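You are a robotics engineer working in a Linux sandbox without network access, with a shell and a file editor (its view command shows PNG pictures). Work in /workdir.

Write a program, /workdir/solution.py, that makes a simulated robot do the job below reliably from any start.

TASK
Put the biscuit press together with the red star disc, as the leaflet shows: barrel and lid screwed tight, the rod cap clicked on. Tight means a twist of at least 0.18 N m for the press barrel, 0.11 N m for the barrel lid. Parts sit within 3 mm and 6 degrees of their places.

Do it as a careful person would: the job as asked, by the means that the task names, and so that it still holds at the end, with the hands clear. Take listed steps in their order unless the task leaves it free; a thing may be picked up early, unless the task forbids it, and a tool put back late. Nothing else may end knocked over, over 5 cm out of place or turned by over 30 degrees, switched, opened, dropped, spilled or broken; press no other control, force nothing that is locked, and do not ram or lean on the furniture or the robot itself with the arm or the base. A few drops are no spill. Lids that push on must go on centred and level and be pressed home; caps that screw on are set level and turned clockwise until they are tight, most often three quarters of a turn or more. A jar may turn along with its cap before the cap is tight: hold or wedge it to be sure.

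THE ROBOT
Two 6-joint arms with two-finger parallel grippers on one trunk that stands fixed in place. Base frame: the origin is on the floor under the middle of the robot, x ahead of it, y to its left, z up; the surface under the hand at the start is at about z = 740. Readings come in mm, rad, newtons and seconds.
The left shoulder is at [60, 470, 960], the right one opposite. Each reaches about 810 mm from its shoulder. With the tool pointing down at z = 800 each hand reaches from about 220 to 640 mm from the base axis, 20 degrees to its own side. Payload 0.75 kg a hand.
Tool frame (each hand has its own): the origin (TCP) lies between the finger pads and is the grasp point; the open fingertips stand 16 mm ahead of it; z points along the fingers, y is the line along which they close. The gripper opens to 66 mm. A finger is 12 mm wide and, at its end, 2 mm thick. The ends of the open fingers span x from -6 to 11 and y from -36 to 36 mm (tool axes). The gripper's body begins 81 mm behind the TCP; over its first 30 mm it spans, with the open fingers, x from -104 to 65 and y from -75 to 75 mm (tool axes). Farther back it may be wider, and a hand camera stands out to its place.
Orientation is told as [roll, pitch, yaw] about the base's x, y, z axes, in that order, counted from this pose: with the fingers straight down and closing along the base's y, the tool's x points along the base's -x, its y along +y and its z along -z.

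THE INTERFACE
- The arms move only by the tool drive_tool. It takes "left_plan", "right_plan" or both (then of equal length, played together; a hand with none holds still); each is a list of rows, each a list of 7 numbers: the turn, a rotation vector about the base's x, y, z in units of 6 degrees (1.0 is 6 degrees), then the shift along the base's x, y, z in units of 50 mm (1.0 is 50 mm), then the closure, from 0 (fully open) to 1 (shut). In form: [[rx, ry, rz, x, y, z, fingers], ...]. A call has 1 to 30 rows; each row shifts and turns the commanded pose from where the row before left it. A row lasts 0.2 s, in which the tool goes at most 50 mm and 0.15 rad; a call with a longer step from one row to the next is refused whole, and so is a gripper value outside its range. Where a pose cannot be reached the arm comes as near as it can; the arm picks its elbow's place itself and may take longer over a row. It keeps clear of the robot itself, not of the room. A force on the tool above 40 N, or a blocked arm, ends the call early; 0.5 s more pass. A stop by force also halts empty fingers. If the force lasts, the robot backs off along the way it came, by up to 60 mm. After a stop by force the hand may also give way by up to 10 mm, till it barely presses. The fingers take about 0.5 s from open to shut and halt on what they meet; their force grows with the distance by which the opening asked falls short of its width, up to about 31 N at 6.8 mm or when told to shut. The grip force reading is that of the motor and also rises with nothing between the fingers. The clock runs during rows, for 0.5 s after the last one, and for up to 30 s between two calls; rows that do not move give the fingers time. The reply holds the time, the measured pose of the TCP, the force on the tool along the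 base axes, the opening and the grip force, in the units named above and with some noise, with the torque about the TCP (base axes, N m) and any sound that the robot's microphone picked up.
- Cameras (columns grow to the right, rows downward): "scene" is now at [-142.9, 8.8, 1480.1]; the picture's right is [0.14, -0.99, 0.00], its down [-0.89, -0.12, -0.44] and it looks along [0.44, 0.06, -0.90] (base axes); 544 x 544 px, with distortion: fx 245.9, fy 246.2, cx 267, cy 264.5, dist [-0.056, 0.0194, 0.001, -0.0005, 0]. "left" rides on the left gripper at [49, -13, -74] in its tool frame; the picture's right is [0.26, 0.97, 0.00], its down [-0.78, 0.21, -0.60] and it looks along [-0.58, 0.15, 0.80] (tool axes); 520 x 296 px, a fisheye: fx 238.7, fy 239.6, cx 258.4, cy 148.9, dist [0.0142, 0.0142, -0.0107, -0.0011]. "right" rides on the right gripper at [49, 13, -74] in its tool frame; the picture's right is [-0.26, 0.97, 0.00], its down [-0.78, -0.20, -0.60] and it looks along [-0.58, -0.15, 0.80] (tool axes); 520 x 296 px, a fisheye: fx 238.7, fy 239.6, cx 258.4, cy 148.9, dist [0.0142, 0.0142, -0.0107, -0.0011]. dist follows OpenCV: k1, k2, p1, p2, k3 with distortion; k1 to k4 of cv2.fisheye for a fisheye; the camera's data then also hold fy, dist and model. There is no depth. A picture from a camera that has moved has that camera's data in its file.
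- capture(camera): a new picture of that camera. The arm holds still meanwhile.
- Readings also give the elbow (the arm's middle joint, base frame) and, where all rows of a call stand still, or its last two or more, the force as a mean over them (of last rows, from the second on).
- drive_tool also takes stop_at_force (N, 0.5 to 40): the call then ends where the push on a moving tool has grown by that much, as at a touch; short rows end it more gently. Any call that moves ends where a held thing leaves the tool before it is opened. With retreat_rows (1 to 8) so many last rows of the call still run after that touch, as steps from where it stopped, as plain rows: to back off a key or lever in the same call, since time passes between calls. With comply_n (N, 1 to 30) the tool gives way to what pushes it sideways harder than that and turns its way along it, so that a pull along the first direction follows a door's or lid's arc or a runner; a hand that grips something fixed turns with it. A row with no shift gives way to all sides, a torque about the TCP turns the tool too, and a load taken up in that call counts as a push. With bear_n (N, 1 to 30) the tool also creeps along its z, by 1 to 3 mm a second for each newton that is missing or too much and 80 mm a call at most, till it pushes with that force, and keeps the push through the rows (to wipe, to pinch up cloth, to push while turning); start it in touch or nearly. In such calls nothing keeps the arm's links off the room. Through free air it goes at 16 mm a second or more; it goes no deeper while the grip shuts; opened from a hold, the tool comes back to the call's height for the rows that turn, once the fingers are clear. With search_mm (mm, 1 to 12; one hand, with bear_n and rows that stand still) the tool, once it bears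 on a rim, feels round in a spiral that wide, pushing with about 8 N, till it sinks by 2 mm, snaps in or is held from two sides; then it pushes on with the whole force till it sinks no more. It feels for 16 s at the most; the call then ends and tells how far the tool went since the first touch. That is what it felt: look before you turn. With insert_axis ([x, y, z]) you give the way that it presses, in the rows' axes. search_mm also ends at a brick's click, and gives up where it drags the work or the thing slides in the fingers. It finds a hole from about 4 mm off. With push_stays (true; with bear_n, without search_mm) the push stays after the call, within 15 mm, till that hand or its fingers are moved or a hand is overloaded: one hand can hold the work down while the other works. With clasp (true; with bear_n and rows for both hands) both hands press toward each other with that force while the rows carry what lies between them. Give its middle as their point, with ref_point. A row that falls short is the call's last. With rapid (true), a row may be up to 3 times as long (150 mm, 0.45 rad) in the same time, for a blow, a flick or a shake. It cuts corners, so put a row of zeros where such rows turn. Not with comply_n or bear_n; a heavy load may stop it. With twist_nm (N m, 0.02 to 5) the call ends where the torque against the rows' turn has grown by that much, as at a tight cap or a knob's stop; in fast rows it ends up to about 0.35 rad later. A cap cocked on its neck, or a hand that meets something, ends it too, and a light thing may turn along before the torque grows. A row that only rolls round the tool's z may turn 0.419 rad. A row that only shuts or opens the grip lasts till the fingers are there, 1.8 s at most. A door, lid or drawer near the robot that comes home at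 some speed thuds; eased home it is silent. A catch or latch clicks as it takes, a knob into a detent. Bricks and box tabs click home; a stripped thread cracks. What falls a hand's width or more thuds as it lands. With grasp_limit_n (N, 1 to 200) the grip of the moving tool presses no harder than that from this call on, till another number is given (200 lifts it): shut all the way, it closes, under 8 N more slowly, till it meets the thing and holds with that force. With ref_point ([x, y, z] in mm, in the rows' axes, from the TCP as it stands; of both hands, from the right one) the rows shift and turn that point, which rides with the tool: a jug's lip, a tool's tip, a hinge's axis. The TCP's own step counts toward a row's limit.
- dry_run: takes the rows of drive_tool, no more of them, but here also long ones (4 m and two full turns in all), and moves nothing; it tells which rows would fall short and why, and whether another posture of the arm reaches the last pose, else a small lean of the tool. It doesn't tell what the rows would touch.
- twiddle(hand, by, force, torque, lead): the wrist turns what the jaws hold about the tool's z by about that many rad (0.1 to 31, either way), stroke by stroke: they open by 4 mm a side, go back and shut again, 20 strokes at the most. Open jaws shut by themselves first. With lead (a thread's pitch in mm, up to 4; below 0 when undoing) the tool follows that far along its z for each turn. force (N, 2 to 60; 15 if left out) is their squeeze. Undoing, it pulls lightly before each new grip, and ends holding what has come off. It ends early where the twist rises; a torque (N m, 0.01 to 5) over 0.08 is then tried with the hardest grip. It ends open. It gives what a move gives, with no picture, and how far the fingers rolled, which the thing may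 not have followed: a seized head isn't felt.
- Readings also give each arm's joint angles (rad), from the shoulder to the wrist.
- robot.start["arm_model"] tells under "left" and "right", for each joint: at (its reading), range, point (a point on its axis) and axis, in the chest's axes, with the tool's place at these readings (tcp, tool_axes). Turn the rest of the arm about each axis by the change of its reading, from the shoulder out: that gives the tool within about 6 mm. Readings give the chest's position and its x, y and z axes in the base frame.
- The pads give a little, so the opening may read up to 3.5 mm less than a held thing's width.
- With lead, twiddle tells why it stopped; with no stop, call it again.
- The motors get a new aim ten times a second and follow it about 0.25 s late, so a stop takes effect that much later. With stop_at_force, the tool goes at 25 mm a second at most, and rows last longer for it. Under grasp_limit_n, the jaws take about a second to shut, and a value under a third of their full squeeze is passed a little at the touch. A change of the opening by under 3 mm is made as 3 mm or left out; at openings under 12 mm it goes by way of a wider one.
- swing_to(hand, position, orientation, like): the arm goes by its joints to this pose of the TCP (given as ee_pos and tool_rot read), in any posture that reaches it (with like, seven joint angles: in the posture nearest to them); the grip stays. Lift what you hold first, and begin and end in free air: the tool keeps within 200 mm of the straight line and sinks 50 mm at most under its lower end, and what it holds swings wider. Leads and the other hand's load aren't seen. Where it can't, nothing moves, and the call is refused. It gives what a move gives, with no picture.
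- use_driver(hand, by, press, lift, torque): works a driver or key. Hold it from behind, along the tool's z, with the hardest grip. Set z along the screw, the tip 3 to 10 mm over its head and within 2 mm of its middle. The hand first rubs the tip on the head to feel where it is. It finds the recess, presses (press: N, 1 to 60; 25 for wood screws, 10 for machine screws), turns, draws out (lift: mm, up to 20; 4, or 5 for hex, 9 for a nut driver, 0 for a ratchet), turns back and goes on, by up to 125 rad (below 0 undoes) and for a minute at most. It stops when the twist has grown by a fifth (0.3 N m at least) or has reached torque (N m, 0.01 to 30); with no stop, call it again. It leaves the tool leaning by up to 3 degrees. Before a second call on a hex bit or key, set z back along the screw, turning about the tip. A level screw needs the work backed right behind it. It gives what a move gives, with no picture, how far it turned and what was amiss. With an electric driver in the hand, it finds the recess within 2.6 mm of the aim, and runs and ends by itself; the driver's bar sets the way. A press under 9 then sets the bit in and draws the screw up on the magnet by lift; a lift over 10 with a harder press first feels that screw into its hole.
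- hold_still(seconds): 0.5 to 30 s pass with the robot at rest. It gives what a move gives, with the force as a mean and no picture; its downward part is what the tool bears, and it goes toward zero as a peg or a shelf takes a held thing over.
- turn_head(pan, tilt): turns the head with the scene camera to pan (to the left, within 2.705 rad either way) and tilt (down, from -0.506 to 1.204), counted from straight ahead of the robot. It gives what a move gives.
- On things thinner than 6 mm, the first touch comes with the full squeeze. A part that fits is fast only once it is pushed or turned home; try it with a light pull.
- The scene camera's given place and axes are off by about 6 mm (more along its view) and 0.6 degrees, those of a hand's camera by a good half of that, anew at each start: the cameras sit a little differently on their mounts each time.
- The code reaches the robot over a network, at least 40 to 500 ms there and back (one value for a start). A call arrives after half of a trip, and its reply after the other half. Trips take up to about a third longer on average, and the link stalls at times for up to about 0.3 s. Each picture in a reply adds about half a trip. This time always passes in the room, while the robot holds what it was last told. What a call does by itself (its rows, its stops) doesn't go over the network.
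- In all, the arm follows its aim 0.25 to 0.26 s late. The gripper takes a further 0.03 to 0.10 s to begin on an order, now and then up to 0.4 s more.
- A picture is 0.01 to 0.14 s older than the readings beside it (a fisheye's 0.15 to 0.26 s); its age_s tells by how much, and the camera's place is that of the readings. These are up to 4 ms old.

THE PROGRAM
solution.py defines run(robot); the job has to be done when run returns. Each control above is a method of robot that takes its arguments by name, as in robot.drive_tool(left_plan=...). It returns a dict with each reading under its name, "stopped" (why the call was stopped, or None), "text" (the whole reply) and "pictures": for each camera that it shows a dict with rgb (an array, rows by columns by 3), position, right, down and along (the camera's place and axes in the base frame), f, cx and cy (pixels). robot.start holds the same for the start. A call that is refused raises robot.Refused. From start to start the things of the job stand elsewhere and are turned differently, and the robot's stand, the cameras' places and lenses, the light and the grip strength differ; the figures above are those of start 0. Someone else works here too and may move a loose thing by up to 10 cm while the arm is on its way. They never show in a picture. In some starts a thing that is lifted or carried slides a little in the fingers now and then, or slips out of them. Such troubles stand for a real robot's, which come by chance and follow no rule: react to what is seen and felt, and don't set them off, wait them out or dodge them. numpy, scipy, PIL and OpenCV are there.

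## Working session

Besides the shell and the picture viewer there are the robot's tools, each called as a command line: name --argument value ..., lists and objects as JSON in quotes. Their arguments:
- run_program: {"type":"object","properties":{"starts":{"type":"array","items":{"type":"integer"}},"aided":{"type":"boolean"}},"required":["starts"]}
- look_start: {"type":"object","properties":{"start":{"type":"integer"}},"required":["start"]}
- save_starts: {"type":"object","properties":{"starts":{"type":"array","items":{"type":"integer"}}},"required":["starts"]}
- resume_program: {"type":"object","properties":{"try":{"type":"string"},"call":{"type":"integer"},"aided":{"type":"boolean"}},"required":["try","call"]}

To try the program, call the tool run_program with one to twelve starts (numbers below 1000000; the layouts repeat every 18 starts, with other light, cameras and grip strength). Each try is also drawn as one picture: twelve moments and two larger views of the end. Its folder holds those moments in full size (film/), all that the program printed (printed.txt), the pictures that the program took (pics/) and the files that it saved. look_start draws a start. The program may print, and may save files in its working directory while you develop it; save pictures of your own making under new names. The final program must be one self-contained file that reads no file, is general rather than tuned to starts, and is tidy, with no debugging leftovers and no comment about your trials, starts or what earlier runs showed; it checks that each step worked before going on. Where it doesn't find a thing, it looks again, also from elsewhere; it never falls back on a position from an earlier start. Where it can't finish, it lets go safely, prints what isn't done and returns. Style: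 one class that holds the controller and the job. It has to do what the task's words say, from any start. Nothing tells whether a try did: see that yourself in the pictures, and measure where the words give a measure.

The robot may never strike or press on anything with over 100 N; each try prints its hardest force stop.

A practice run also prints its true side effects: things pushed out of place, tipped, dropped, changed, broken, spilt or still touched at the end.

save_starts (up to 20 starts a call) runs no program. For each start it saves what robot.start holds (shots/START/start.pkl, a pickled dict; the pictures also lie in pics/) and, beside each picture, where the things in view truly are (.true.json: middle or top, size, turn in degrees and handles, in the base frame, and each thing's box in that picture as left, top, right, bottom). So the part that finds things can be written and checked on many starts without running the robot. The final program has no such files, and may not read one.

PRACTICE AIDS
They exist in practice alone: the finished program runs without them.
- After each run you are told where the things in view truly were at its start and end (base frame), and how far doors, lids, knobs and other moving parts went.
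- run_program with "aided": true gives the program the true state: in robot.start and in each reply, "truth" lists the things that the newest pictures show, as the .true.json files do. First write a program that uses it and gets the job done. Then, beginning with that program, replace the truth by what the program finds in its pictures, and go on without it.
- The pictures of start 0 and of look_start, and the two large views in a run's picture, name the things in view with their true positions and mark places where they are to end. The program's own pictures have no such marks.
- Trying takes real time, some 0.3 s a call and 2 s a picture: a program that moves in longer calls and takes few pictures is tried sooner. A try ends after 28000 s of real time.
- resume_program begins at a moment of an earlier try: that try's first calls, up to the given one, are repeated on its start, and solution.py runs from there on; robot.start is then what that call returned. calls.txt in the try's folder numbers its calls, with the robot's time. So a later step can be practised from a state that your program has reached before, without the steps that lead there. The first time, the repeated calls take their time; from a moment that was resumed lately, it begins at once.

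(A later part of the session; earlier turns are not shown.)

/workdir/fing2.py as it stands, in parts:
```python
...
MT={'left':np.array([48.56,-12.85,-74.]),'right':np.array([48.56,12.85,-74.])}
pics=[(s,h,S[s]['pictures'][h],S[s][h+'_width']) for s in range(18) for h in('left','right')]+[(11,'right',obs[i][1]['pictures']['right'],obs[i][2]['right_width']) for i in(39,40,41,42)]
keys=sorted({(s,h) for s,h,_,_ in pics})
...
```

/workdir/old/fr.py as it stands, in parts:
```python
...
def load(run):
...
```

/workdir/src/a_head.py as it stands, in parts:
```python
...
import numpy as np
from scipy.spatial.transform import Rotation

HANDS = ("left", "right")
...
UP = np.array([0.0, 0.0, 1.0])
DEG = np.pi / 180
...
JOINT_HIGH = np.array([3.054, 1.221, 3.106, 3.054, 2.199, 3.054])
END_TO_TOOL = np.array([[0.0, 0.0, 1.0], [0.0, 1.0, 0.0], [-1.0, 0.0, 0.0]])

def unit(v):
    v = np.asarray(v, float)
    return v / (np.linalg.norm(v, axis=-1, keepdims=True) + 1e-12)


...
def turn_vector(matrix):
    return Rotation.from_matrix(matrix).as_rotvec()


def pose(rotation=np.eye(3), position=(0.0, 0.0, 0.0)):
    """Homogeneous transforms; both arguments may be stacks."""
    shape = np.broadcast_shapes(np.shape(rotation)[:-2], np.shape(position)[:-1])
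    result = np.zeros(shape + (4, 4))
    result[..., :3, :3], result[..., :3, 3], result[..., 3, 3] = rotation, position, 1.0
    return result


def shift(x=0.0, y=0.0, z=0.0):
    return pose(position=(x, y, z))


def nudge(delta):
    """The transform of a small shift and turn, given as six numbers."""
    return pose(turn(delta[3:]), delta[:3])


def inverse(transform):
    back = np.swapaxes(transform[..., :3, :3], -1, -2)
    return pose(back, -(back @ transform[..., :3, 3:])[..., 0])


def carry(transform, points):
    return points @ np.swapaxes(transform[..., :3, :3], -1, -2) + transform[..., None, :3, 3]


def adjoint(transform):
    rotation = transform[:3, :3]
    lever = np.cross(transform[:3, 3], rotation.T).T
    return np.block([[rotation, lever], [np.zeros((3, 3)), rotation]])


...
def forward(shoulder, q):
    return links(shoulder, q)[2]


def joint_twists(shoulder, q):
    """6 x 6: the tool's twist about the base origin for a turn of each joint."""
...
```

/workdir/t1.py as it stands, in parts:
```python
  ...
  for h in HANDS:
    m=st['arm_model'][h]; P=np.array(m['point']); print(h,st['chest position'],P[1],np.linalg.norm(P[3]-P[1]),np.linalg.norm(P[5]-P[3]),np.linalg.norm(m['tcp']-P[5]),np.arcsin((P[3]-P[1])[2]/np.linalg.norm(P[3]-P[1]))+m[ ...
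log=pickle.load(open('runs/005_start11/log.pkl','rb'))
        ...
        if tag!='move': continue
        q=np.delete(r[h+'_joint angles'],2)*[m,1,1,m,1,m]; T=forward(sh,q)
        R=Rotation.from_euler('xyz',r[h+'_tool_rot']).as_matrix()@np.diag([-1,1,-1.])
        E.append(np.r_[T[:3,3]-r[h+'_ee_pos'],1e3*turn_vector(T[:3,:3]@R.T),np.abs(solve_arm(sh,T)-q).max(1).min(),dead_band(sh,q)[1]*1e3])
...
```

View /workdir/v/a.png

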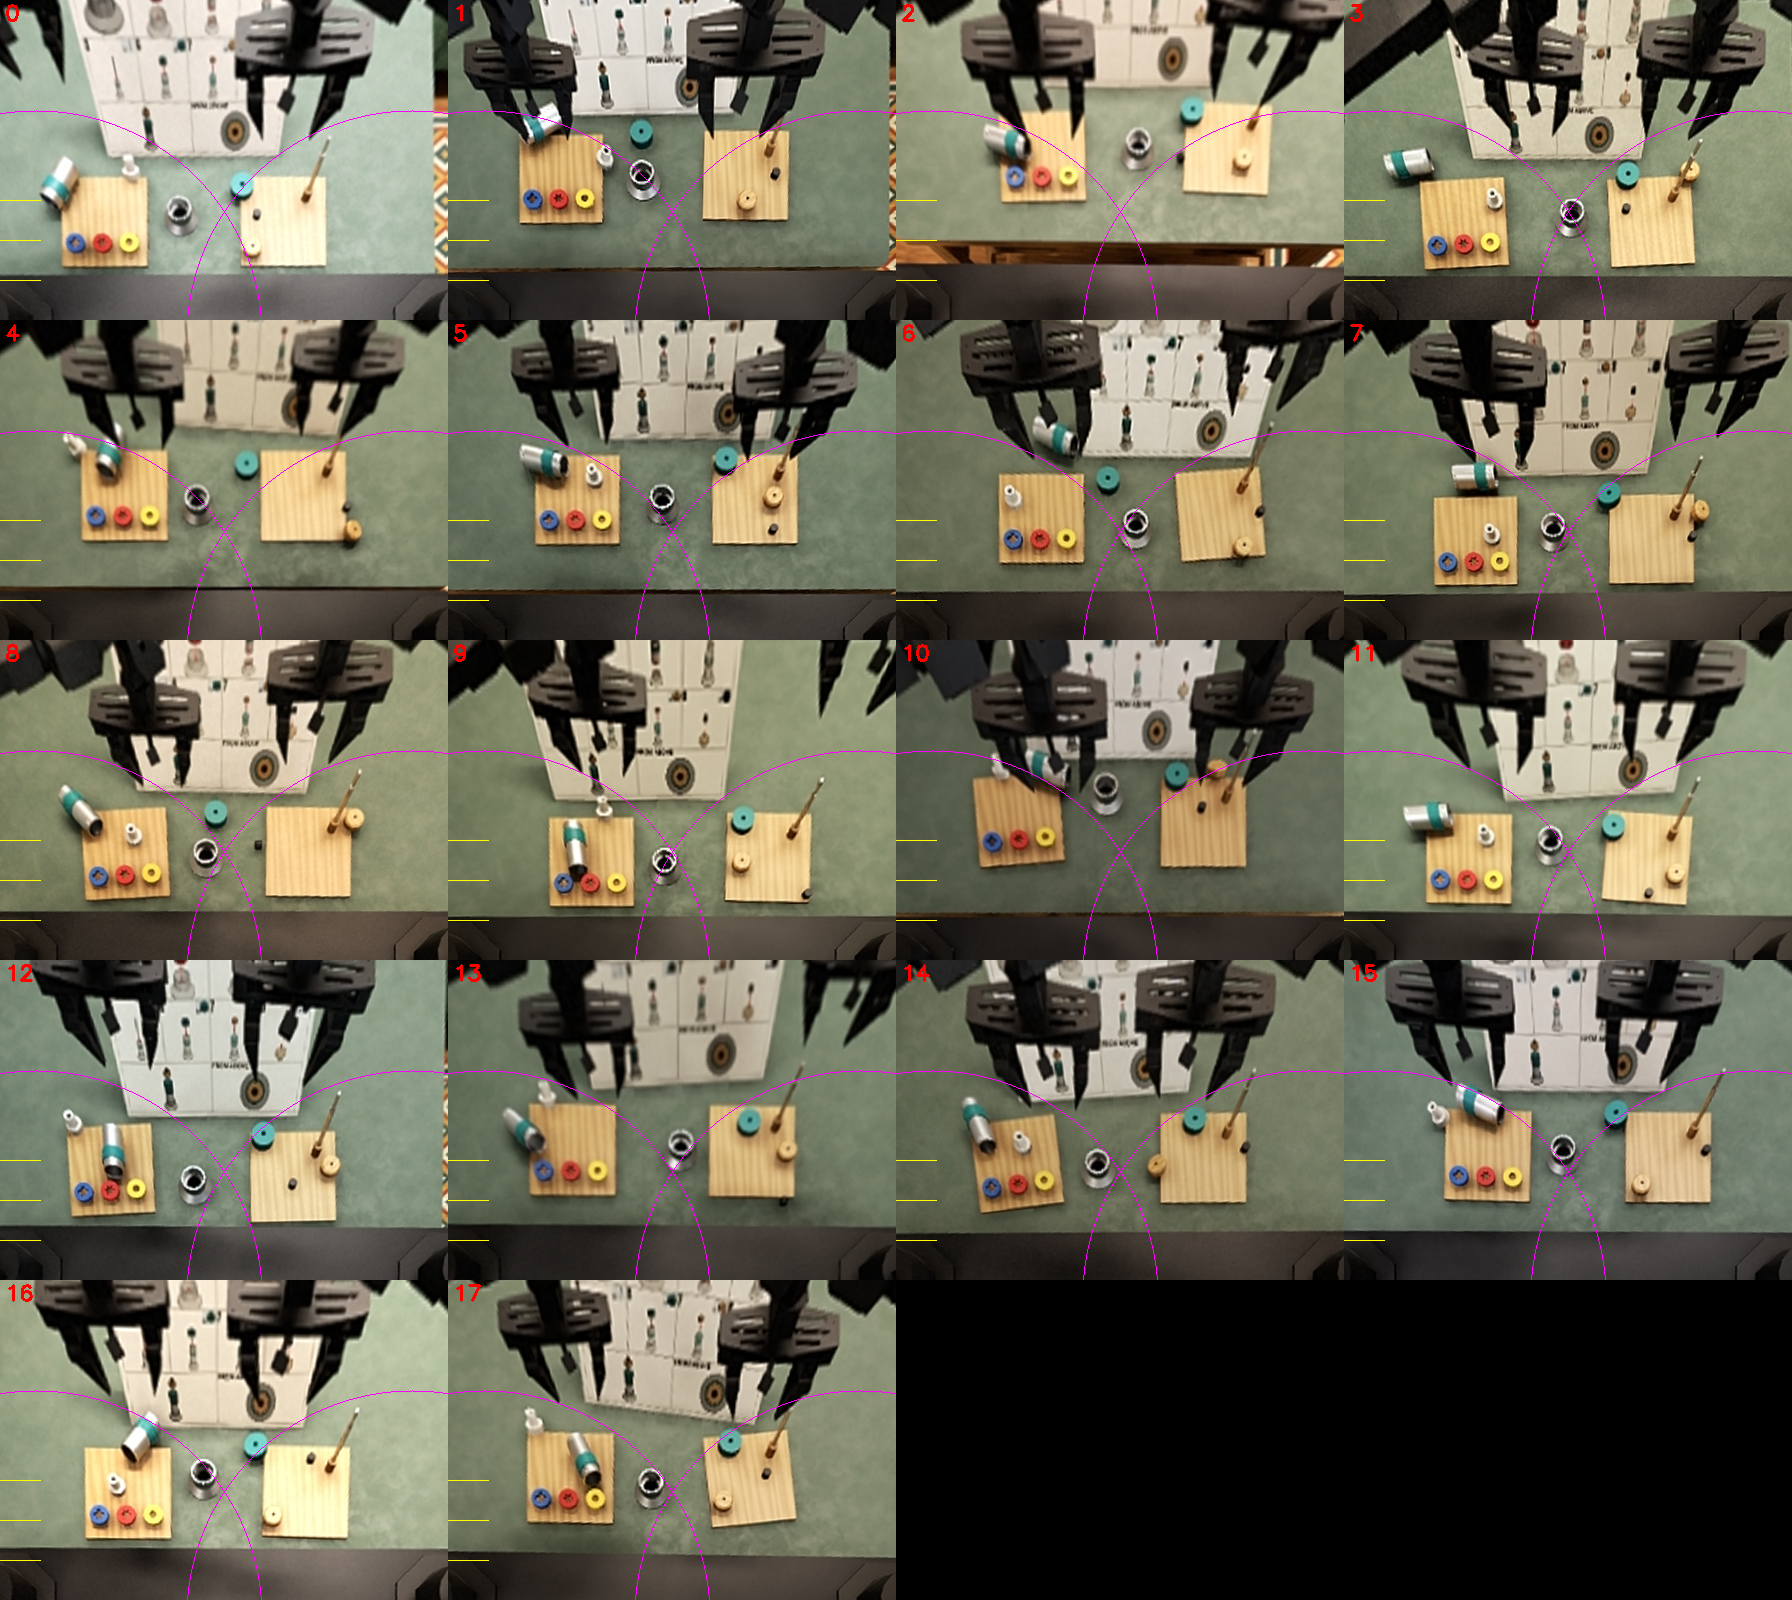

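```bash
cd /workdir; cat > src/b_shapes.py <<'E'


# The hand in its own frame. A finger's y counts from half the opening.
FINGER = np.array([(-1.3, 0, 16.5), (8.4, 0, 16.5), (-1.3, 2, 16.5), (8.4, 2, 16.5),
                   (-28, 7, -58), (27, 7, -58), (-28, 28, -58), (27, 30, -58),
                   (-25, 7, -74), (25, 7, -74), (-25, 28, -74), (25, 28, -74)], float)
FINGER_EDGES = np.array([[(8.14, 1.93, 17.5), (16.81, 19.76, -25)],
                         [(-1.17, 0.15, 15), (-21.67, 5.79, -42)]])
HAND_BOXES = np.array([[(-25, -76, -105), (25, 76, -72)], [(25, -24, -90), (66, 24, -68)],
                       [(-118, -24, -152), (-25, 24, -95)], [(-42, -42, -245), (42, 42, -105)]], float)
PAD_X = 3.0
CAMERA_MOUNTS = {
    hand: pose(Rotation.from_matrix(np.array([[-0.2558 * s, 0.9667, 0.0], [-0.7758, -0.2052 * s, -0.5967],
                                              [-0.5768, -0.1527 * s, 0.8025]]).T).as_matrix(),
               (48.56, 12.85 * s, -74.0))
    for hand, s in zip(HANDS, (-1, 1))}

# All parts are turned shapes: (radius, height, whether the corner shows as an edge), anticlockwise.
PROFILES = {name: np.array(corners, float) for name, corners in {
    "ring": [(19, 0, 0), (42, 0, 1), (42, 2.5, 1), (27.5, 16.5, 1), (27.5, 40, 1), (24.5, 40, 1),
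             (24.5, 18.2, 1), (19, 15.7, 1)],
    "disc": [(0, 0, 0), (22.2, 0, 0), (23, 0.8, 1), (23, 7.2, 0), (22.4, 8, 1), (0, 8, 0)],
    "barrel": [(20.7, 0, 1), (23.2, 0, 1), (23.2, 54.6, 1), (25.5, 54.6, 1), (25.5, 81.8, 1),
               (23.2, 81.8, 1), (23.2, 100, 1), (20.7, 100, 1)],
    "piston": [(0, 0, 0), (20, 0, 1), (20, 13, 1), (11, 13, 1), (11, 38, 1), (7.7, 38, 1), (5, 35.4, 1),
               (5, 10, 0), (0, 10, 0)],
    "rod": [(0, 0, 0), (5, 0, 1), (5, 125.5, 1), (3.3, 125.5, 1), (3.3, 159, 1), (0, 159, 0)],
    "socket": [(5.5, 0, 0), (11, 0, 1), (11, 30, 1), (5.5, 30, 0)],
    "lid": [(24.5, 0, 1), (27.5, 0, 1), (27.5, 20, 1), (5.4, 20, 1), (5.4, 16, 0), (24.5, 16, 0)],
    "grip": [(3.6, 0, 1), (19, 0, 1), (23, 4, 1), (23, 20, 1), (19, 24, 1), (3.6, 24, 1)],
    "cap": [(3.6, 0, 0), (10, 0, 1), (10, 15, 1), (9, 16, 1), (0, 16, 0), (0, 10, 0), (3.6, 10, 0)],
}.items()}
RADIUS = {name: profile[:, 0].max() for name, profile in PROFILES.items()}
HEIGHT = {name: profile[:, 1].max() for name, profile in PROFILES.items()}


def box_corners(box):
    return np.array([(x, y, z) for x in box[:, 0] for y in box[:, 1] for z in box[:, 2]])


def hand_pieces(width):
    """The corners of the convex pieces of a hand, the two fingers first."""
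    finger = FINGER + (0, width / 2, 0)
    return [finger, finger * (1, -1, 1)] + [box_corners(box) for box in HAND_BOXES]


def outline(profile, eye, spacing):
    """Points, tangents and outward normals along a part's rims and contours as seen from eye."""
    corners = profile[:, :2]
    sides = np.roll(corners, -1, axis=0) - corners
    facing = unit(sides[:, ::-1] * (1, -1))
    rows = []
    for i, (r, z, shows) in enumerate(profile):
        if shows:
            around = np.linspace(0, 2 * np.pi, max(12, int(2 * np.pi * r / spacing)), endpoint=False)
            rows += [(a, r, z, 0, 0, 1, *unit(facing[i] + facing[i - 1])) for a in around[:1]] * len(around)
            rows[-len(around):] = [(a, *rows[-1][1:]) for a in around]
        if sides[i, 1] > 1 and r > 0:
            cosine = (r - facing[i, 1] / facing[i, 0] * (eye[2] - z)) / (np.hypot(*eye[:2]) + 1e-6)
            if abs(cosine) < 1:
                count = max(1, int(sides[i, 1] / spacing))
                along = corners[i] + sides[i] * ((np.arange(count) + 0.5) / count)[:, None]
                for a in np.arctan2(eye[1], eye[0]) + np.arccos(cosine) * np.array([-1, 1]):
                    rows += [(a, *point, *unit(sides[i]), 0, *facing[i]) for point in along]
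    a, r, z, dr, dz, da, nr, nz = np.array(rows).T[..., None]
    out, side = np.hstack([np.cos(a), np.sin(a), 0 * a]), np.hstack([-np.sin(a), np.cos(a), 0 * a])
    return r * out + z * UP, dr * out + dz * UP + da * side, nr * out + nz * UP


def behind_part(profile, points, eye):
    """Which points (in the part's frame) the part hides from eye."""
    ray = (eye - points)[:, None]
    corners = profile[:, :2]
    sides = np.roll(corners, -1, axis=0) - corners
    climb = np.where(np.abs(ray[..., 2]) < 1e-3, 1e-3, ray[..., 2])
    first, rate = (corners[:, 1] - points[:, 2:]) / climb, sides[:, 1] / climb
    start = points[:, None, :2] + first[..., None] * ray[..., :2]
    step = rate[..., None] * ray[..., :2]
    a = (step**2).sum(-1) - sides[:, 0]**2 + 1e-12
    b = (start * step).sum(-1) - corners[:, 0] * sides[:, 0]
    square = b * b - a * ((start**2).sum(-1) - corners[:, 0]**2)
    along = (np.sqrt(np.abs(square)) * np.array([-1, 1])[:, None, None] - b) / a
    distance = first + along * rate
    return ((square > 0) & (along > 0) & (along < 1) & (distance > 0) & (distance < 1)).any((0, 2))


def behind_piece(corners, points, eye, margin):
    """Which points a convex piece, grown by margin, hides from eye."""
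    planes = ConvexHull(corners).equations
    height = points @ planes[:, :3].T + planes[:, 3] - margin
    rate = (eye - points) @ planes[:, :3].T + 1e-12
    enter = np.where(rate < 0, -height / rate, 0).max(1, initial=0)
    return enter < np.where(rate > 0, -height / rate, 1).min(1, initial=1)


def project(picture, points):
    """Pixels of points given in the camera's frame."""
    x, y, z = np.moveaxis(points, -1, 0)
    k = picture.dist
    if picture.model == "fisheye":
        r = np.hypot(x, y) + 1e-9
        off = np.arctan2(r, z)
        scale = off * np.polyval([*k[::-1], 1], off * off) / r
        u, v = x * scale, y * scale
    else:
        x, y = x / z, y / z
        r2 = x * x + y * y
        scale = np.polyval([k[4], k[1], k[0], 1], r2)
        u = x * scale + 2 * k[2] * x * y + k[3] * (r2 + 2 * x * x)
        v = y * scale + k[2] * (r2 + 2 * y * y) + 2 * k[3] * x * y
    return np.stack([u * picture.f + picture.cx, v * picture.fy + picture.cy], -1)


def sample(image, pixels, border=cv2.BORDER_REPLICATE):
    pixels = pixels.astype(np.float32)
    return cv2.remap(image, pixels[..., 0], pixels[..., 1], cv2.INTER_CUBIC, borderMode=border)


def in_picture(picture, pixels):
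    size = np.array(picture.rgb.shape[1::-1])
    inside = ((pixels > 3) & (pixels < size - 4)).all(-1)
    return inside & (np.linalg.norm(pixels - (picture.cx, picture.cy), axis=-1) < 255)


def develop(shot):
    """A picture with its given pose, a smoothed copy and coarse and fine edge maps for 12 directions."""
    picture = Record(**shot)
    axes = Rotation.from_matrix(np.array([shot["right"], shot["down"], shot["along"]]).T)
    picture.given = pose(axes.as_matrix(), shot["position"])
    picture.smooth = cv2.GaussianBlur(shot["rgb"].astype(np.float32), (0, 0), 0.7)
    toned = 20 * np.sqrt(picture.smooth + 8)
    dx, dy = cv2.Sobel(toned, -1, 1, 0) / 8, cv2.Sobel(toned, -1, 0, 1) / 8
    xx, xy, yy = (dx * dx).sum(2), (dx * dy).sum(2), (dy * dy).sum(2)
    way = 0.5 * np.arctan2(2 * xy, xx - yy)
    power = 0.5 * (xx + yy + np.hypot(xx - yy, 2 * xy))
    rows, columns = np.indices(power.shape, dtype=np.float32)
    edges = power / (power + 49)
    for side in (-1, 1):
        edges *= power >= cv2.remap(power, columns + side * np.cos(way), rows + side * np.sin(way), 1)
    layers = [edges * np.exp(-(np.sin(way - k * np.pi / 12) / 0.28)**2 / 2) for k in range(12)]
    picture.maps = [np.array([np.minimum(cv2.GaussianBlur(layer, (0, 0), blur) * 2.5 * blur, 1)
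                              for layer in layers]) for blur in (2.2, 1.0)]
    return picture


def edge_candidates(picture, pixels, normals, reach):
    """Offsets and weights of the colour steps found along each normal."""
    steps = np.arange(-reach - 1, reach + 1.01, 0.25)
    line = pixels[:, None] + normals[:, None] * steps[:, None]
    across = normals[:, None, ::-1] * (1, -1)
    colours = sum(sample(picture.smooth, line + side * across) for side in (-1, 0, 1)) / 3
    slope = np.linalg.norm(colours[:, 4:] - colours[:, :-4], axis=2)
    before, here, after = slope[:, :-2], slope[:, 1:-1], slope[:, 2:]
    peak = (here > before) & (here >= after)
    offsets = steps[3:-3] + 0.125 * peak * (before - after) / np.minimum(before + after - 2 * here, -1e-6)
    return offsets, peak * here**2 / (here**2 + 12**2)
E
sed -i 's/^from scipy.spatial.transform import Rotation/from scipy.spatial import ConvexHull\nfrom scipy.spatial.transform import Rotation/' src/a_head.py
python3 - <<'E'
s=open('/workdir/src/b_shapes.py').read()
s=s.replace('''            rows += [(a, r, z, 0, 0, 1, *unit(facing[i] + facing[i - 1])) for a in around[:1]] * len(around)
            rows[-len(around):] = [(a, *rows[-1][1:]) for a in around]
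''','''            normal = unit(facing[i] + facing[i - 1])
            rows += [(a, r, z, 0, 0, 1, *normal) for a in around]
''')
open('/workdir/src/b_shapes.py','w').write(s)
E
cat > src/c_est.py <<'E'


class PressAssembler:
    """The controller and the job.

    A Kalman filter holds the joints' zero errors, the cameras' mounts and the pose of every part.
    It is fed by fitting the parts' outlines to the edges in the hand cameras' pictures.
    """

    def __init__(self, robot):
        self.robot = robot
        self.random = np.random.default_rng(1)
        self.covariance = np.zeros((0, 0))
        self.arms, self.bodies = {}, {}
        self.leaflet = None
        for hand, side in zip(HANDS, (-1, 1)):
            start = robot.start
            self.arms[hand] = Record(
                shoulder=np.add(start["arm_model"][hand]["point"][1], start["chest position"]),
                signs=np.array([side, 1, 1, side, 1, side]), q=None, aim=None, bias=np.zeros(6),
                closure=0.0, error=np.zeros(12), at=self.add_states(np.r_[ZERO_ERROR, JOINT_DRIFT]))
            self.put(hand + " camera", hand, CAMERA_MOUNTS[hand], [3.5] * 3 + [0.3 * DEG] * 3)
        self.read(robot.start)
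        for arm in self.arms.values():
            arm.aim = arm.q

    # ---- Estimation

    def add_states(self, spread):
        first = len(self.covariance)
        self.covariance = np.pad(self.covariance, (0, len(spread)))
        self.covariance[first:, first:] = np.diag(np.square(spread))
        return slice(first, first + len(spread))

    def put(self, name, parent, local, spread):
        """Forgets what was known of a body and sets it at a pose in its parent's frame."""
        at = self.bodies[name].at if name in self.bodies else self.add_states(np.zeros(6))
        self.covariance[at] = self.covariance[:, at] = 0
        self.bodies[name] = Record(parent=parent, local=local, at=at)
        self.loosen(name, spread)

    def loosen(self, name, spread):
        at = self.bodies[name].at
        self.covariance[at, at] += np.diag(np.square(spread))

    def frame(self, name):
        """A frame's pose in the base frame, and its twist for a change of each state."""
        twists = np.zeros((6, len(self.covariance)))
        if name is None:
            return np.eye(4), twists
        if name in HANDS:
            arm = self.arms[name]
            q = arm.q + arm.error[:6] + arm.error[6:]
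            twists[:, arm.at] = np.tile(joint_twists(arm.shoulder, q), 2)
            return forward(arm.shoulder, q), twists
        body = self.bodies[name]
        parent, twists = self.frame(body.parent)
        twists[:, body.at] += adjoint(parent @ body.local)
        return parent @ body.local, twists

    def where(self, name):
        return self.frame(name)[0]

    def relative(self, name, reference):
        """A body's pose seen from another frame, and how each state shifts and turns it."""
        (body, body_twists), (origin, origin_twists) = self.frame(name), self.frame(reference)
        return inverse(origin) @ body, adjoint(inverse(body)) @ (body_twists - origin_twists)

    def attach(self, name, parent):
        """Lets a body ride on another frame from now on."""
        body = self.bodies[name]
        body.local, sensitivity = self.relative(name, parent)
        change = np.eye(len(self.covariance))
        change[body.at] = sensitivity
        self.covariance = change @ self.covariance @ change.T
        body.parent = parent

    def correct(self, name, reference, measured, information):
        """Fuses a measurement of a body's pose in a reference frame."""
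        total = np.zeros(len(self.covariance))
        for _ in range(3):
            expected, sensitivity = self.relative(name, reference)
            spread = self.covariance @ sensitivity.T
            gain = spread @ np.linalg.solve(np.eye(6) + information @ sensitivity @ spread, information)
            step = gain @ (difference(expected, measured) + sensitivity @ total) - total
            total += step
            for arm in self.arms.values():
                arm.error += step[arm.at]
            for body in self.bodies.values():
                body.local = body.local @ nudge(step[body.at])
        self.covariance -= gain @ spread.T
        self.covariance = (self.covariance + self.covariance.T) / 2

    def read(self, reply):
        """Takes in a reply's readings; the finer tool pose sharpens the coarse joint angles."""
        self.reply = reply
        for hand, arm in self.arms.items():
            q = np.delete(reply[hand + "_joint angles"], 2) * arm.signs
            tool = pose(Rotation.from_euler("xyz", reply[hand + "_tool_rot"]).as_matrix() @ TOOL_DOWN,
                        reply[hand + "_ee_pos"])
            q = self.refine_joints(hand, q, tool)
            if arm.q is not None:
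                keep = np.ones(len(self.covariance))
                keep[arm.at][6:] = np.exp(-max(np.abs(q - arm.q).max() - 0.003, 0) / 1.2)
                arm.error *= keep[arm.at]
                self.covariance *= np.outer(keep, keep)
                self.covariance[arm.at, arm.at][6:, 6:] += np.diag(JOINT_DRIFT**2 * (1 - keep[arm.at][6:]**2))
            arm.q, arm.width = q, reply[hand + "_width"]

    def refine_joints(self, hand, q, tool):
        shoulder = self.arms[hand].shoulder
        near = forward(shoulder, q)
        weights = np.array([1, 1, 1, 250, 250, 250])
        rates = weights[:, None] * (adjoint(inverse(near)) @ joint_twists(shoulder, q))
        gap = weights * difference(near, tool)
        return q + np.linalg.solve(rates.T @ rates + 2e3 * np.eye(6), rates.T @ gap)

    # ---- Vision

    def take_picture(self, hand, shot=None):
        picture = develop(shot or self.robot.capture(camera=hand)["pictures"][hand])
        arm = self.arms[hand]
        arm.q = self.refine_joints(hand, arm.q, picture.given @ inverse(CAMERA_MOUNTS[hand]))
        picture.hand, picture.camera = hand, hand + " camera"
        return picture

    def blockers(self, name, reference, hand=None):
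        """The parts and the hands' pieces that may hide a part, in a reference frame."""
        origin = inverse(self.where(reference))
        parts = [(PROFILES[other], inverse(origin @ self.where(other)))
                 for other in self.bodies if other in PROFILES and other != name]
        pieces = []
        for side, arm in self.arms.items():
            own = hand_pieces(arm.width)[:2 if side == hand else None]
            pieces += [(carry(origin @ self.where(side), corners), 1.2 if side == hand else 2.5)
                       for corners in own]
        return parts, pieces

    def model_edges(self, picture, name, seen, blockers):
        """The visible edge points of a body at pose `seen`: pixels, normals and pixel rates."""
        if name in HANDS:
            ends = FINGER_EDGES + (0, self.arms[name].width / 2, 0)
            ends = np.concatenate([ends, ends * (1, -1, 1)])
            points = np.linspace(ends[:, 0], ends[:, 1], 40)[1:-1].reshape(-1, 3)
            tangents = np.tile(unit(ends[:, 1] - ends[:, 0]), (38, 1))
        else:
            eye = inverse(seen)[:3, 3]
            distance = np.linalg.norm(eye - UP * HEIGHT[name] / 2)
            points, tangents, outward = outline(PROFILES[name], eye, 2 * distance / picture.f)
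            clear = ~behind_part(PROFILES[name], points + 0.2 * outward, eye)
            points, tangents = points[clear], tangents[clear]
            lifted = carry(seen, points + 0.3 * outward[clear])
            hidden = np.zeros(len(points), bool)
            for profile, into in blockers[0]:
                hidden |= behind_part(profile, carry(into, lifted), into[:3, 3])
            for corners, margin in blockers[1]:
                hidden |= behind_piece(corners, lifted, np.zeros(3), margin)
            points, tangents = points[~hidden], tangents[~hidden]
        pixels = project(picture, carry(seen, points))
        inside = in_picture(picture, pixels)
        points, tangents, pixels = points[inside], tangents[inside], pixels[inside]
        rates = np.stack([project(picture, carry(seen, points + 0.05 * axis)) - pixels
                          for axis in np.eye(3)], -1) / 0.05
        normals = unit((rates @ tangents[..., None])[..., 0])[:, ::-1] * (-1, 1)
        return pixels, normals, np.concatenate([rates, np.cross(points[:, None], rates)], -1)

    def search(self, picture, edges, covariance):
        """The few likely pose changes that lay the model's edges best on the picture's."""
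        some = self.random.permutation(len(edges[0]))[:150]
        pixels, normals, rates = (values[some] for values in edges)
        variances, axes = np.linalg.eigh(covariance)
        basis = axes * np.sqrt(np.maximum(variances, 0))
        rates = rates @ basis
        across = (normals[..., None] * rates).sum(1)
        local = np.linalg.cholesky(np.linalg.inv(across.T @ across / len(across) + 2 * np.eye(6)))
        layer = np.round(np.arctan2(normals[:, 1], normals[:, 0]) * 12 / np.pi).astype(int) % 12

        def merit(trials, level):
            maps = picture.maps[level]
            u, v = (np.clip(pixels[:, i] + trials @ rates[:, i].T + 0.5, 0, maps.shape[2 - i] - 1).astype(int)
                    for i in (0, 1))
            return maps[layer, v, u].mean(-1) - 0.004 * (trials**2).sum(-1)

        trials = 1.1 * self.random.normal(size=(4000, 6))
        trials[0] = 0
        trials = trials[np.argsort(-merit(trials, 0))[:30]]
        for level, size in ((0, 1.2), (0, 0.8), (0, 0.6), (1, 0.6), (1, 0.4), (1, 0.3)):
            near = trials[:, None] + size * self.random.normal(size=(len(trials), 30, 6)) @ local.T
            near[:, 0] = trials
            merits = merit(near, level)
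            trials = near[np.arange(len(near)), merits.argmax(1)]
        chosen = []
        for trial in trials[np.argsort(-merits.max(1))]:
            if all(np.abs(across @ (trial - other)).max() > 1.5 for other in chosen):
                chosen.append(trial)
        return [basis @ trial for trial in chosen[:3]]

    def match(self, picture, name, expected, covariance):
        """Fits a body to the picture near its expected pose; None if too little of it can show."""
        blockers = self.blockers(name, picture.camera, picture.hand)
        edges = self.model_edges(picture, name, expected, blockers)
        if len(edges[0]) < 15:
            return None
        prior = np.linalg.inv(covariance)
        fits = []
        for change in self.search(picture, edges, covariance):
            seen = expected @ nudge(change)
            for reach in (3, 2, 2):
                pixels, normals, rates = self.model_edges(picture, name, seen, blockers)
                if len(pixels) < 15:
                    break
                rates = (normals[..., None] * rates).sum(1)
                offsets, weights = edge_candidates(picture, pixels, normals, reach)
                pull, step = prior @ difference(seen, expected), np.zeros(6)
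                for noise in np.geomspace(reach / 2.5, 0.5, 6):
                    votes = weights * np.exp(-((offsets - (rates @ step)[:, None]) / noise)**2 / 2)
                    trust = (votes.sum(1) + 0.15) * noise**2
                    information = (rates.T * votes.sum(1) / trust) @ rates
                    step = np.linalg.solve(information + prior,
                                           rates.T @ ((votes * offsets).sum(1) / trust) + pull)
                seen = seen @ nudge(step)
            else:
                away = difference(expected, seen)
                score = votes.max(1).sum() / (len(votes) + 8)
                fits.append(Record(pose=seen, information=information, score=score, count=len(votes),
                                   merit=score - 0.004 * away @ prior @ away))
        return max(fits, key=lambda fit: fit.merit, default=None)

    def calibrate_mount(self, picture):
        """Finds the camera's place on its hand from the open fingers' edges."""
        expected, sensitivity = self.relative(picture.hand, picture.camera)
        floor = np.diag([0.25] * 3 + [0.2 * DEG] * 3)**2
        fit = self.match(picture, picture.hand, expected, sensitivity @ self.covariance @ sensitivity.T + floor)
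        if fit and fit.score > 0.5:
            self.correct(picture.hand, picture.camera, fit.pose, with_noise(fit.information, floor))
        return fit

    def observe(self, picture, name, slack=1.0):
        """Updates a part from a picture. False if it should show but doesn't, None if it can't show."""
        expected, sensitivity = self.relative(name, picture.camera)
        known = sensitivity @ self.covariance @ sensitivity.T
        middle = adjoint(shift(z=HEIGHT[name] / 2))
        stray = slack**2 * middle @ np.diag([1.5] * 3 + [2 * DEG] * 2 + [1e-3])**2 @ middle.T
        fit = self.match(picture, name, expected, known + stray)
        self.last_fit = fit
        if fit is None:
            return None
        if fit.score < LEAST_SCORE:
            return False if fit.count > 60 else None
        sight = carry(inverse(fit.pose), np.zeros((1, 3)))[0] - UP * HEIGHT[name] / 2
        pixel = np.linalg.norm(sight) / picture.f
        noise = np.diag([0.15 * pixel] * 3 + [0.004 + 0.4 * pixel / max(RADIUS[name], HEIGHT[name] / 2)] * 3)**2
        noise[:3, :3] += np.outer(sight, sight) * (0.003 + 0.2 * pixel / max(RADIUS[name], 10))**2
        information = with_noise(fit.information, middle @ noise @ middle.T)
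        away = difference(expected, fit.pose)
        fit.surprise = away @ with_noise(information, known) @ away
        if fit.surprise > 25:
            at = self.bodies[name].at
            self.covariance[at, at] += stray * min(fit.surprise / 50, 4)
        self.correct(name, picture.camera, fit.pose, information)
        return True
E
python3 - <<'E'
s=open('/workdir/src/a_head.py').read()
s=s.replace('''END_TO_TOOL =''','''ZERO_ERROR = np.array([0.9, 0.9, 1.1, 2.5, 2.5, 2.5]) * DEG
JOINT_DRIFT = np.array([0.08, 0.2, 0.2, 0.3, 0.3, 0.2]) * DEG
TOOL_DOWN = np.diag([-1.0, 1.0, -1.0])
LEAST_SCORE = 0.28
END_TO_TOOL =''')
s=s.replace('''def inverse(transform):''','''def difference(a, b):
    """The six numbers that nudge pose a onto pose b."""
    gap = inverse(a) @ b
    return np.r_[gap[:3, 3], turn_vector(gap[:3, :3])]


def with_noise(information, covariance):
    """The information that is left of a measurement once noise is added to it."""
    return np.linalg.solve(np.eye(len(covariance)) + information @ covariance, information)


def inverse(transform):''')
open('/workdir/src/a_head.py','w').write(s)
E
cat > dv.py <<'E'
import os; os.environ['OMP_NUM_THREADS']='1'; os.environ['OPENBLAS_NUM_THREADS']='1'
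import glob,pickle,time,json,sys
exec(''.join(open(f).read() for f in sorted(glob.glob('/workdir/src/[a-l]_*.py'))))
np.set_printoptions(precision=2,suppress=True,linewidth=200)
def sheet(ims,out,cols=5):
    ims=list(ims)
    while len(ims)%cols: ims.append(ims[0]*0)
    cv2.imwrite(out,np.vstack([np.hstack(ims[i:i+cols]) for i in range(0,len(ims),cols)]))
def big(p,k=2,g=1.): return cv2.resize((255*(p.rgb[:,:,::-1]/255.)**g).astype(np.uint8),None,fx=k,fy=k,interpolation=cv2.INTER_CUBIC)
def dots(im,px,k=2,c=(255,0,255)):
    for u in px: cv2.circle(im,tuple(((u*k+(k-1)/2)*16).round().astype(int).tolist()),12,c,-1,cv2.LINE_AA,4)
E
cat > t5.py <<'E'
exec(open('dv.py').read())
ims=[];M=[]
for s in range(18):
    st=pickle.load(open(f'shots/{s}/start.pkl','rb')); a=PressAssembler(Record(start=st))
    for h in HANDS:
        t=time.time(); p=a.take_picture(h,st['pictures'][h]); t1=time.time(); f=a.calibrate_mount(p); b=a.bodies[h+' camera']
        M.append(b.local[:3,3]-CAMERA_MOUNTS[h][:3,3])
        print(s,h,round(f.score,2),M[-1],np.sqrt(np.diag(a.covariance)[b.at])*[1,1,1,57,57,57],round(t1-t,2),round(time.time()-t1,2))
        if s in(0,11):
            im=big(p,2,.6); T=a.relative(h,h+' camera')[0]; dots(im,a.model_edges(p,h,T,None)[0])
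            for c in hand_pieces(66)[:2]:
                for i in range(len(c)):
                    for j in range(i): 
                        if (i,j) in((1,0),(2,0),(3,1),(3,2),(4,0),(5,1),(6,2),(7,3),(5,4),(7,5),(6,4),(7,6)): dots(im,project(p,carry(T,np.linspace(c[i],c[j],60))),c=(0,255,255))
            ims.append(im)
sheet(ims,'v/a.png',2)
E
python3 t5.py; python3 fing2.py 1 | tail -3; cp v/a.png v/b.png; python3 t5.py >/dev/null
```

```text
0 left 0.9 [ 0.39 -0.11  1.71] [0.38 0.37 0.28 0.18 0.18 0.17] 0.05 0.03
0 right 0.89 [-1.15 -1.09  0.04] [0.38 0.37 0.28 0.18 0.18 0.17] 0.04 0.04
1 left 0.83 [-0.69 -1.01 -1.62] [0.39 0.38 0.28 0.18 0.18 0.17] 0.05 0.03
1 right 0.83 [ 0.18 -0.67 -2.72] [0.39 0.38 0.28 0.18 0.19 0.17] 0.03 0.03
2 left 0.88 [-4.18  1.89  4.83] [0.37 0.36 0.27 0.18 0.18 0.17] 0.07 0.03
2 right 0.85 [ 4.75 -0.3  -0.51] [0.4  0.38 0.28 0.18 0.19 0.17] 0.03 0.03
3 left 0.89 [ 1.48  1.94 -1.49] [0.39 0.38 0.28 0.18 0.19 0.17] 0.05 0.03
3 right 0.88 [-1.02 -1.67  1.66] [0.38 0.37 0.28 0.18 0.18 0.17] 0.03 0.03
4 left 0.87 [ 0.5   0.68 -0.7 ] [0.39 0.38 0.28 0.18 0.18 0.17] 0.03 0.03
4 right 0.9 [-5.67 -5.18  5.1 ] [0.36 0.35 0.27 0.17 0.18 0.17] 0.03 0.04
5 left 0.82 [ 0.1  -1.61  2.33] [0.38 0.37 0.28 0.18 0.18 0.17] 0.04 0.03
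5 right 0.88 [ 0.6  -0.98 -2.62] [0.39 0.38 0.28 0.18 0.18 0.17] 0.03 0.03
6 left 0.87 [-0.29 -1.76  1.06] [0.38 0.37 0.28 0.18 0.18 0.17] 0.03 0.03
6 right 0.86 [ 5.61 -0.01 -0.28] [0.4  0.38 0.28 0.18 0.19 0.17] 0.03 0.03
7 left 0.91 [-4.52 -1.06  3.6 ] [0.37 0.36 0.27 0.18 0.18 0.17] 0.03 0.03
7 right 0.89 [0.39 2.61 1.48] [0.38 0.37 0.28 0.18 0.18 0.17] 0.03 0.03
8 left 0.89 [ 2.63  0.81 -0.97] [0.39 0.38 0.28 0.18 0.19 0.17] 0.04 0.03
8 right 0.91 [ 3.31 -0.05  3.02] [0.39 0.37 0.28 0.18 0.19 0.17] 0.03 0.02
9 left 0.87 [ 3.7  -1.84 -7.48] [0.41 0.4  0.29 0.18 0.19 0.17] 0.04 0.03
9 right 0.81 [-0.26 -2.57 -2.57] [0.39 0.38 0.28 0.18 0.19 0.17] 0.03 0.03
10 left 0.88 [-1.3   3.06  5.95] [0.37 0.36 0.27 0.18 0.18 0.17] 0.04 0.05
10 right 0.9 [-1.38 -3.33  1.29] [0.38 0.37 0.27 0.18 0.18 0.17] 0.04 0.04
11 left 0.87 [-8.55  0.86  7.95] [0.35 0.35 0.27 0.17 0.18 0.17] 0.04 0.04
11 right 0.9 [-3.42  0.15 -2.69] [0.38 0.38 0.28 0.18 0.18 0.17] 0.03 0.03
12 left 0.91 [ 1.61 -2.7   0.24] [0.39 0.38 0.28 0.18 0.18 0.17] 0.03 0.02
12 right 0.89 [ 0.78 -3.01 -1.1 ] [0.39 0.38 0.28 0.18 0.18 0.17] 0.03 0.02
13 left 0.86 [2.37 1.82 3.04] [0.39 0.37 0.28 0.18 0.19 0.17] 0.03 0.03
13 right 0.86 [-0.99  1.59 -0.54] [0.39 0.38 0.28 0.18 0.18 0.17] 0.03 0.03
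14 left 0.88 [ 0.81 -4.63  0.17] [0.39 0.38 0.28 0.18 0.19 0.17] 0.03 0.04
14 right 0.9 [ 0.77 -0.96 -3.15] [0.39 0.38 0.28 0.18 0.18 0.17] 0.03 0.03
15 left 0.9 [ 3.9   1.62 -5.21] [0.41 0.39 0.28 0.18 0.19 0.17] 0.03 0.03
15 right 0.9 [-0.37 -4.69 -3.27] [0.39 0.38 0.28 0.18 0.18 0.17] 0.03 0.03
16 left 0.89 [ 1.78 -2.15 -2.05] [0.39 0.38 0.28 0.18 0.19 0.17] 0.03 0.03
16 right 0.89 [ 0.24 -1.94 -2.28] [0.39 0.38 0.28 0.18 0.18 0.17] 0.03 0.03
17 left 0.89 [ 0.09  4.51 -1.61] [0.39 0.38 0.28 0.18 0.18 0.17] 0.03 0.02
17 right 0.9 [-2.34  6.96  1.05] [0.38 0.37 0.28 0.18 0.18 0.17] 0.03 0.04
 0.74]
[-0.   -0.39  0.03] [2.82 2.49 3.09] [0.14 0.17 0.17]
[-8.58  0.86  7.92 -0.    0.    0.  ] [-3.45  0.05 -2.76 -0.    0.   -0.  ] [ 0.38 -0.1   1.69 -0.    0.    0.  ] [-1.2  -1.04 -0.01 -0.    0.    0.  ]
```

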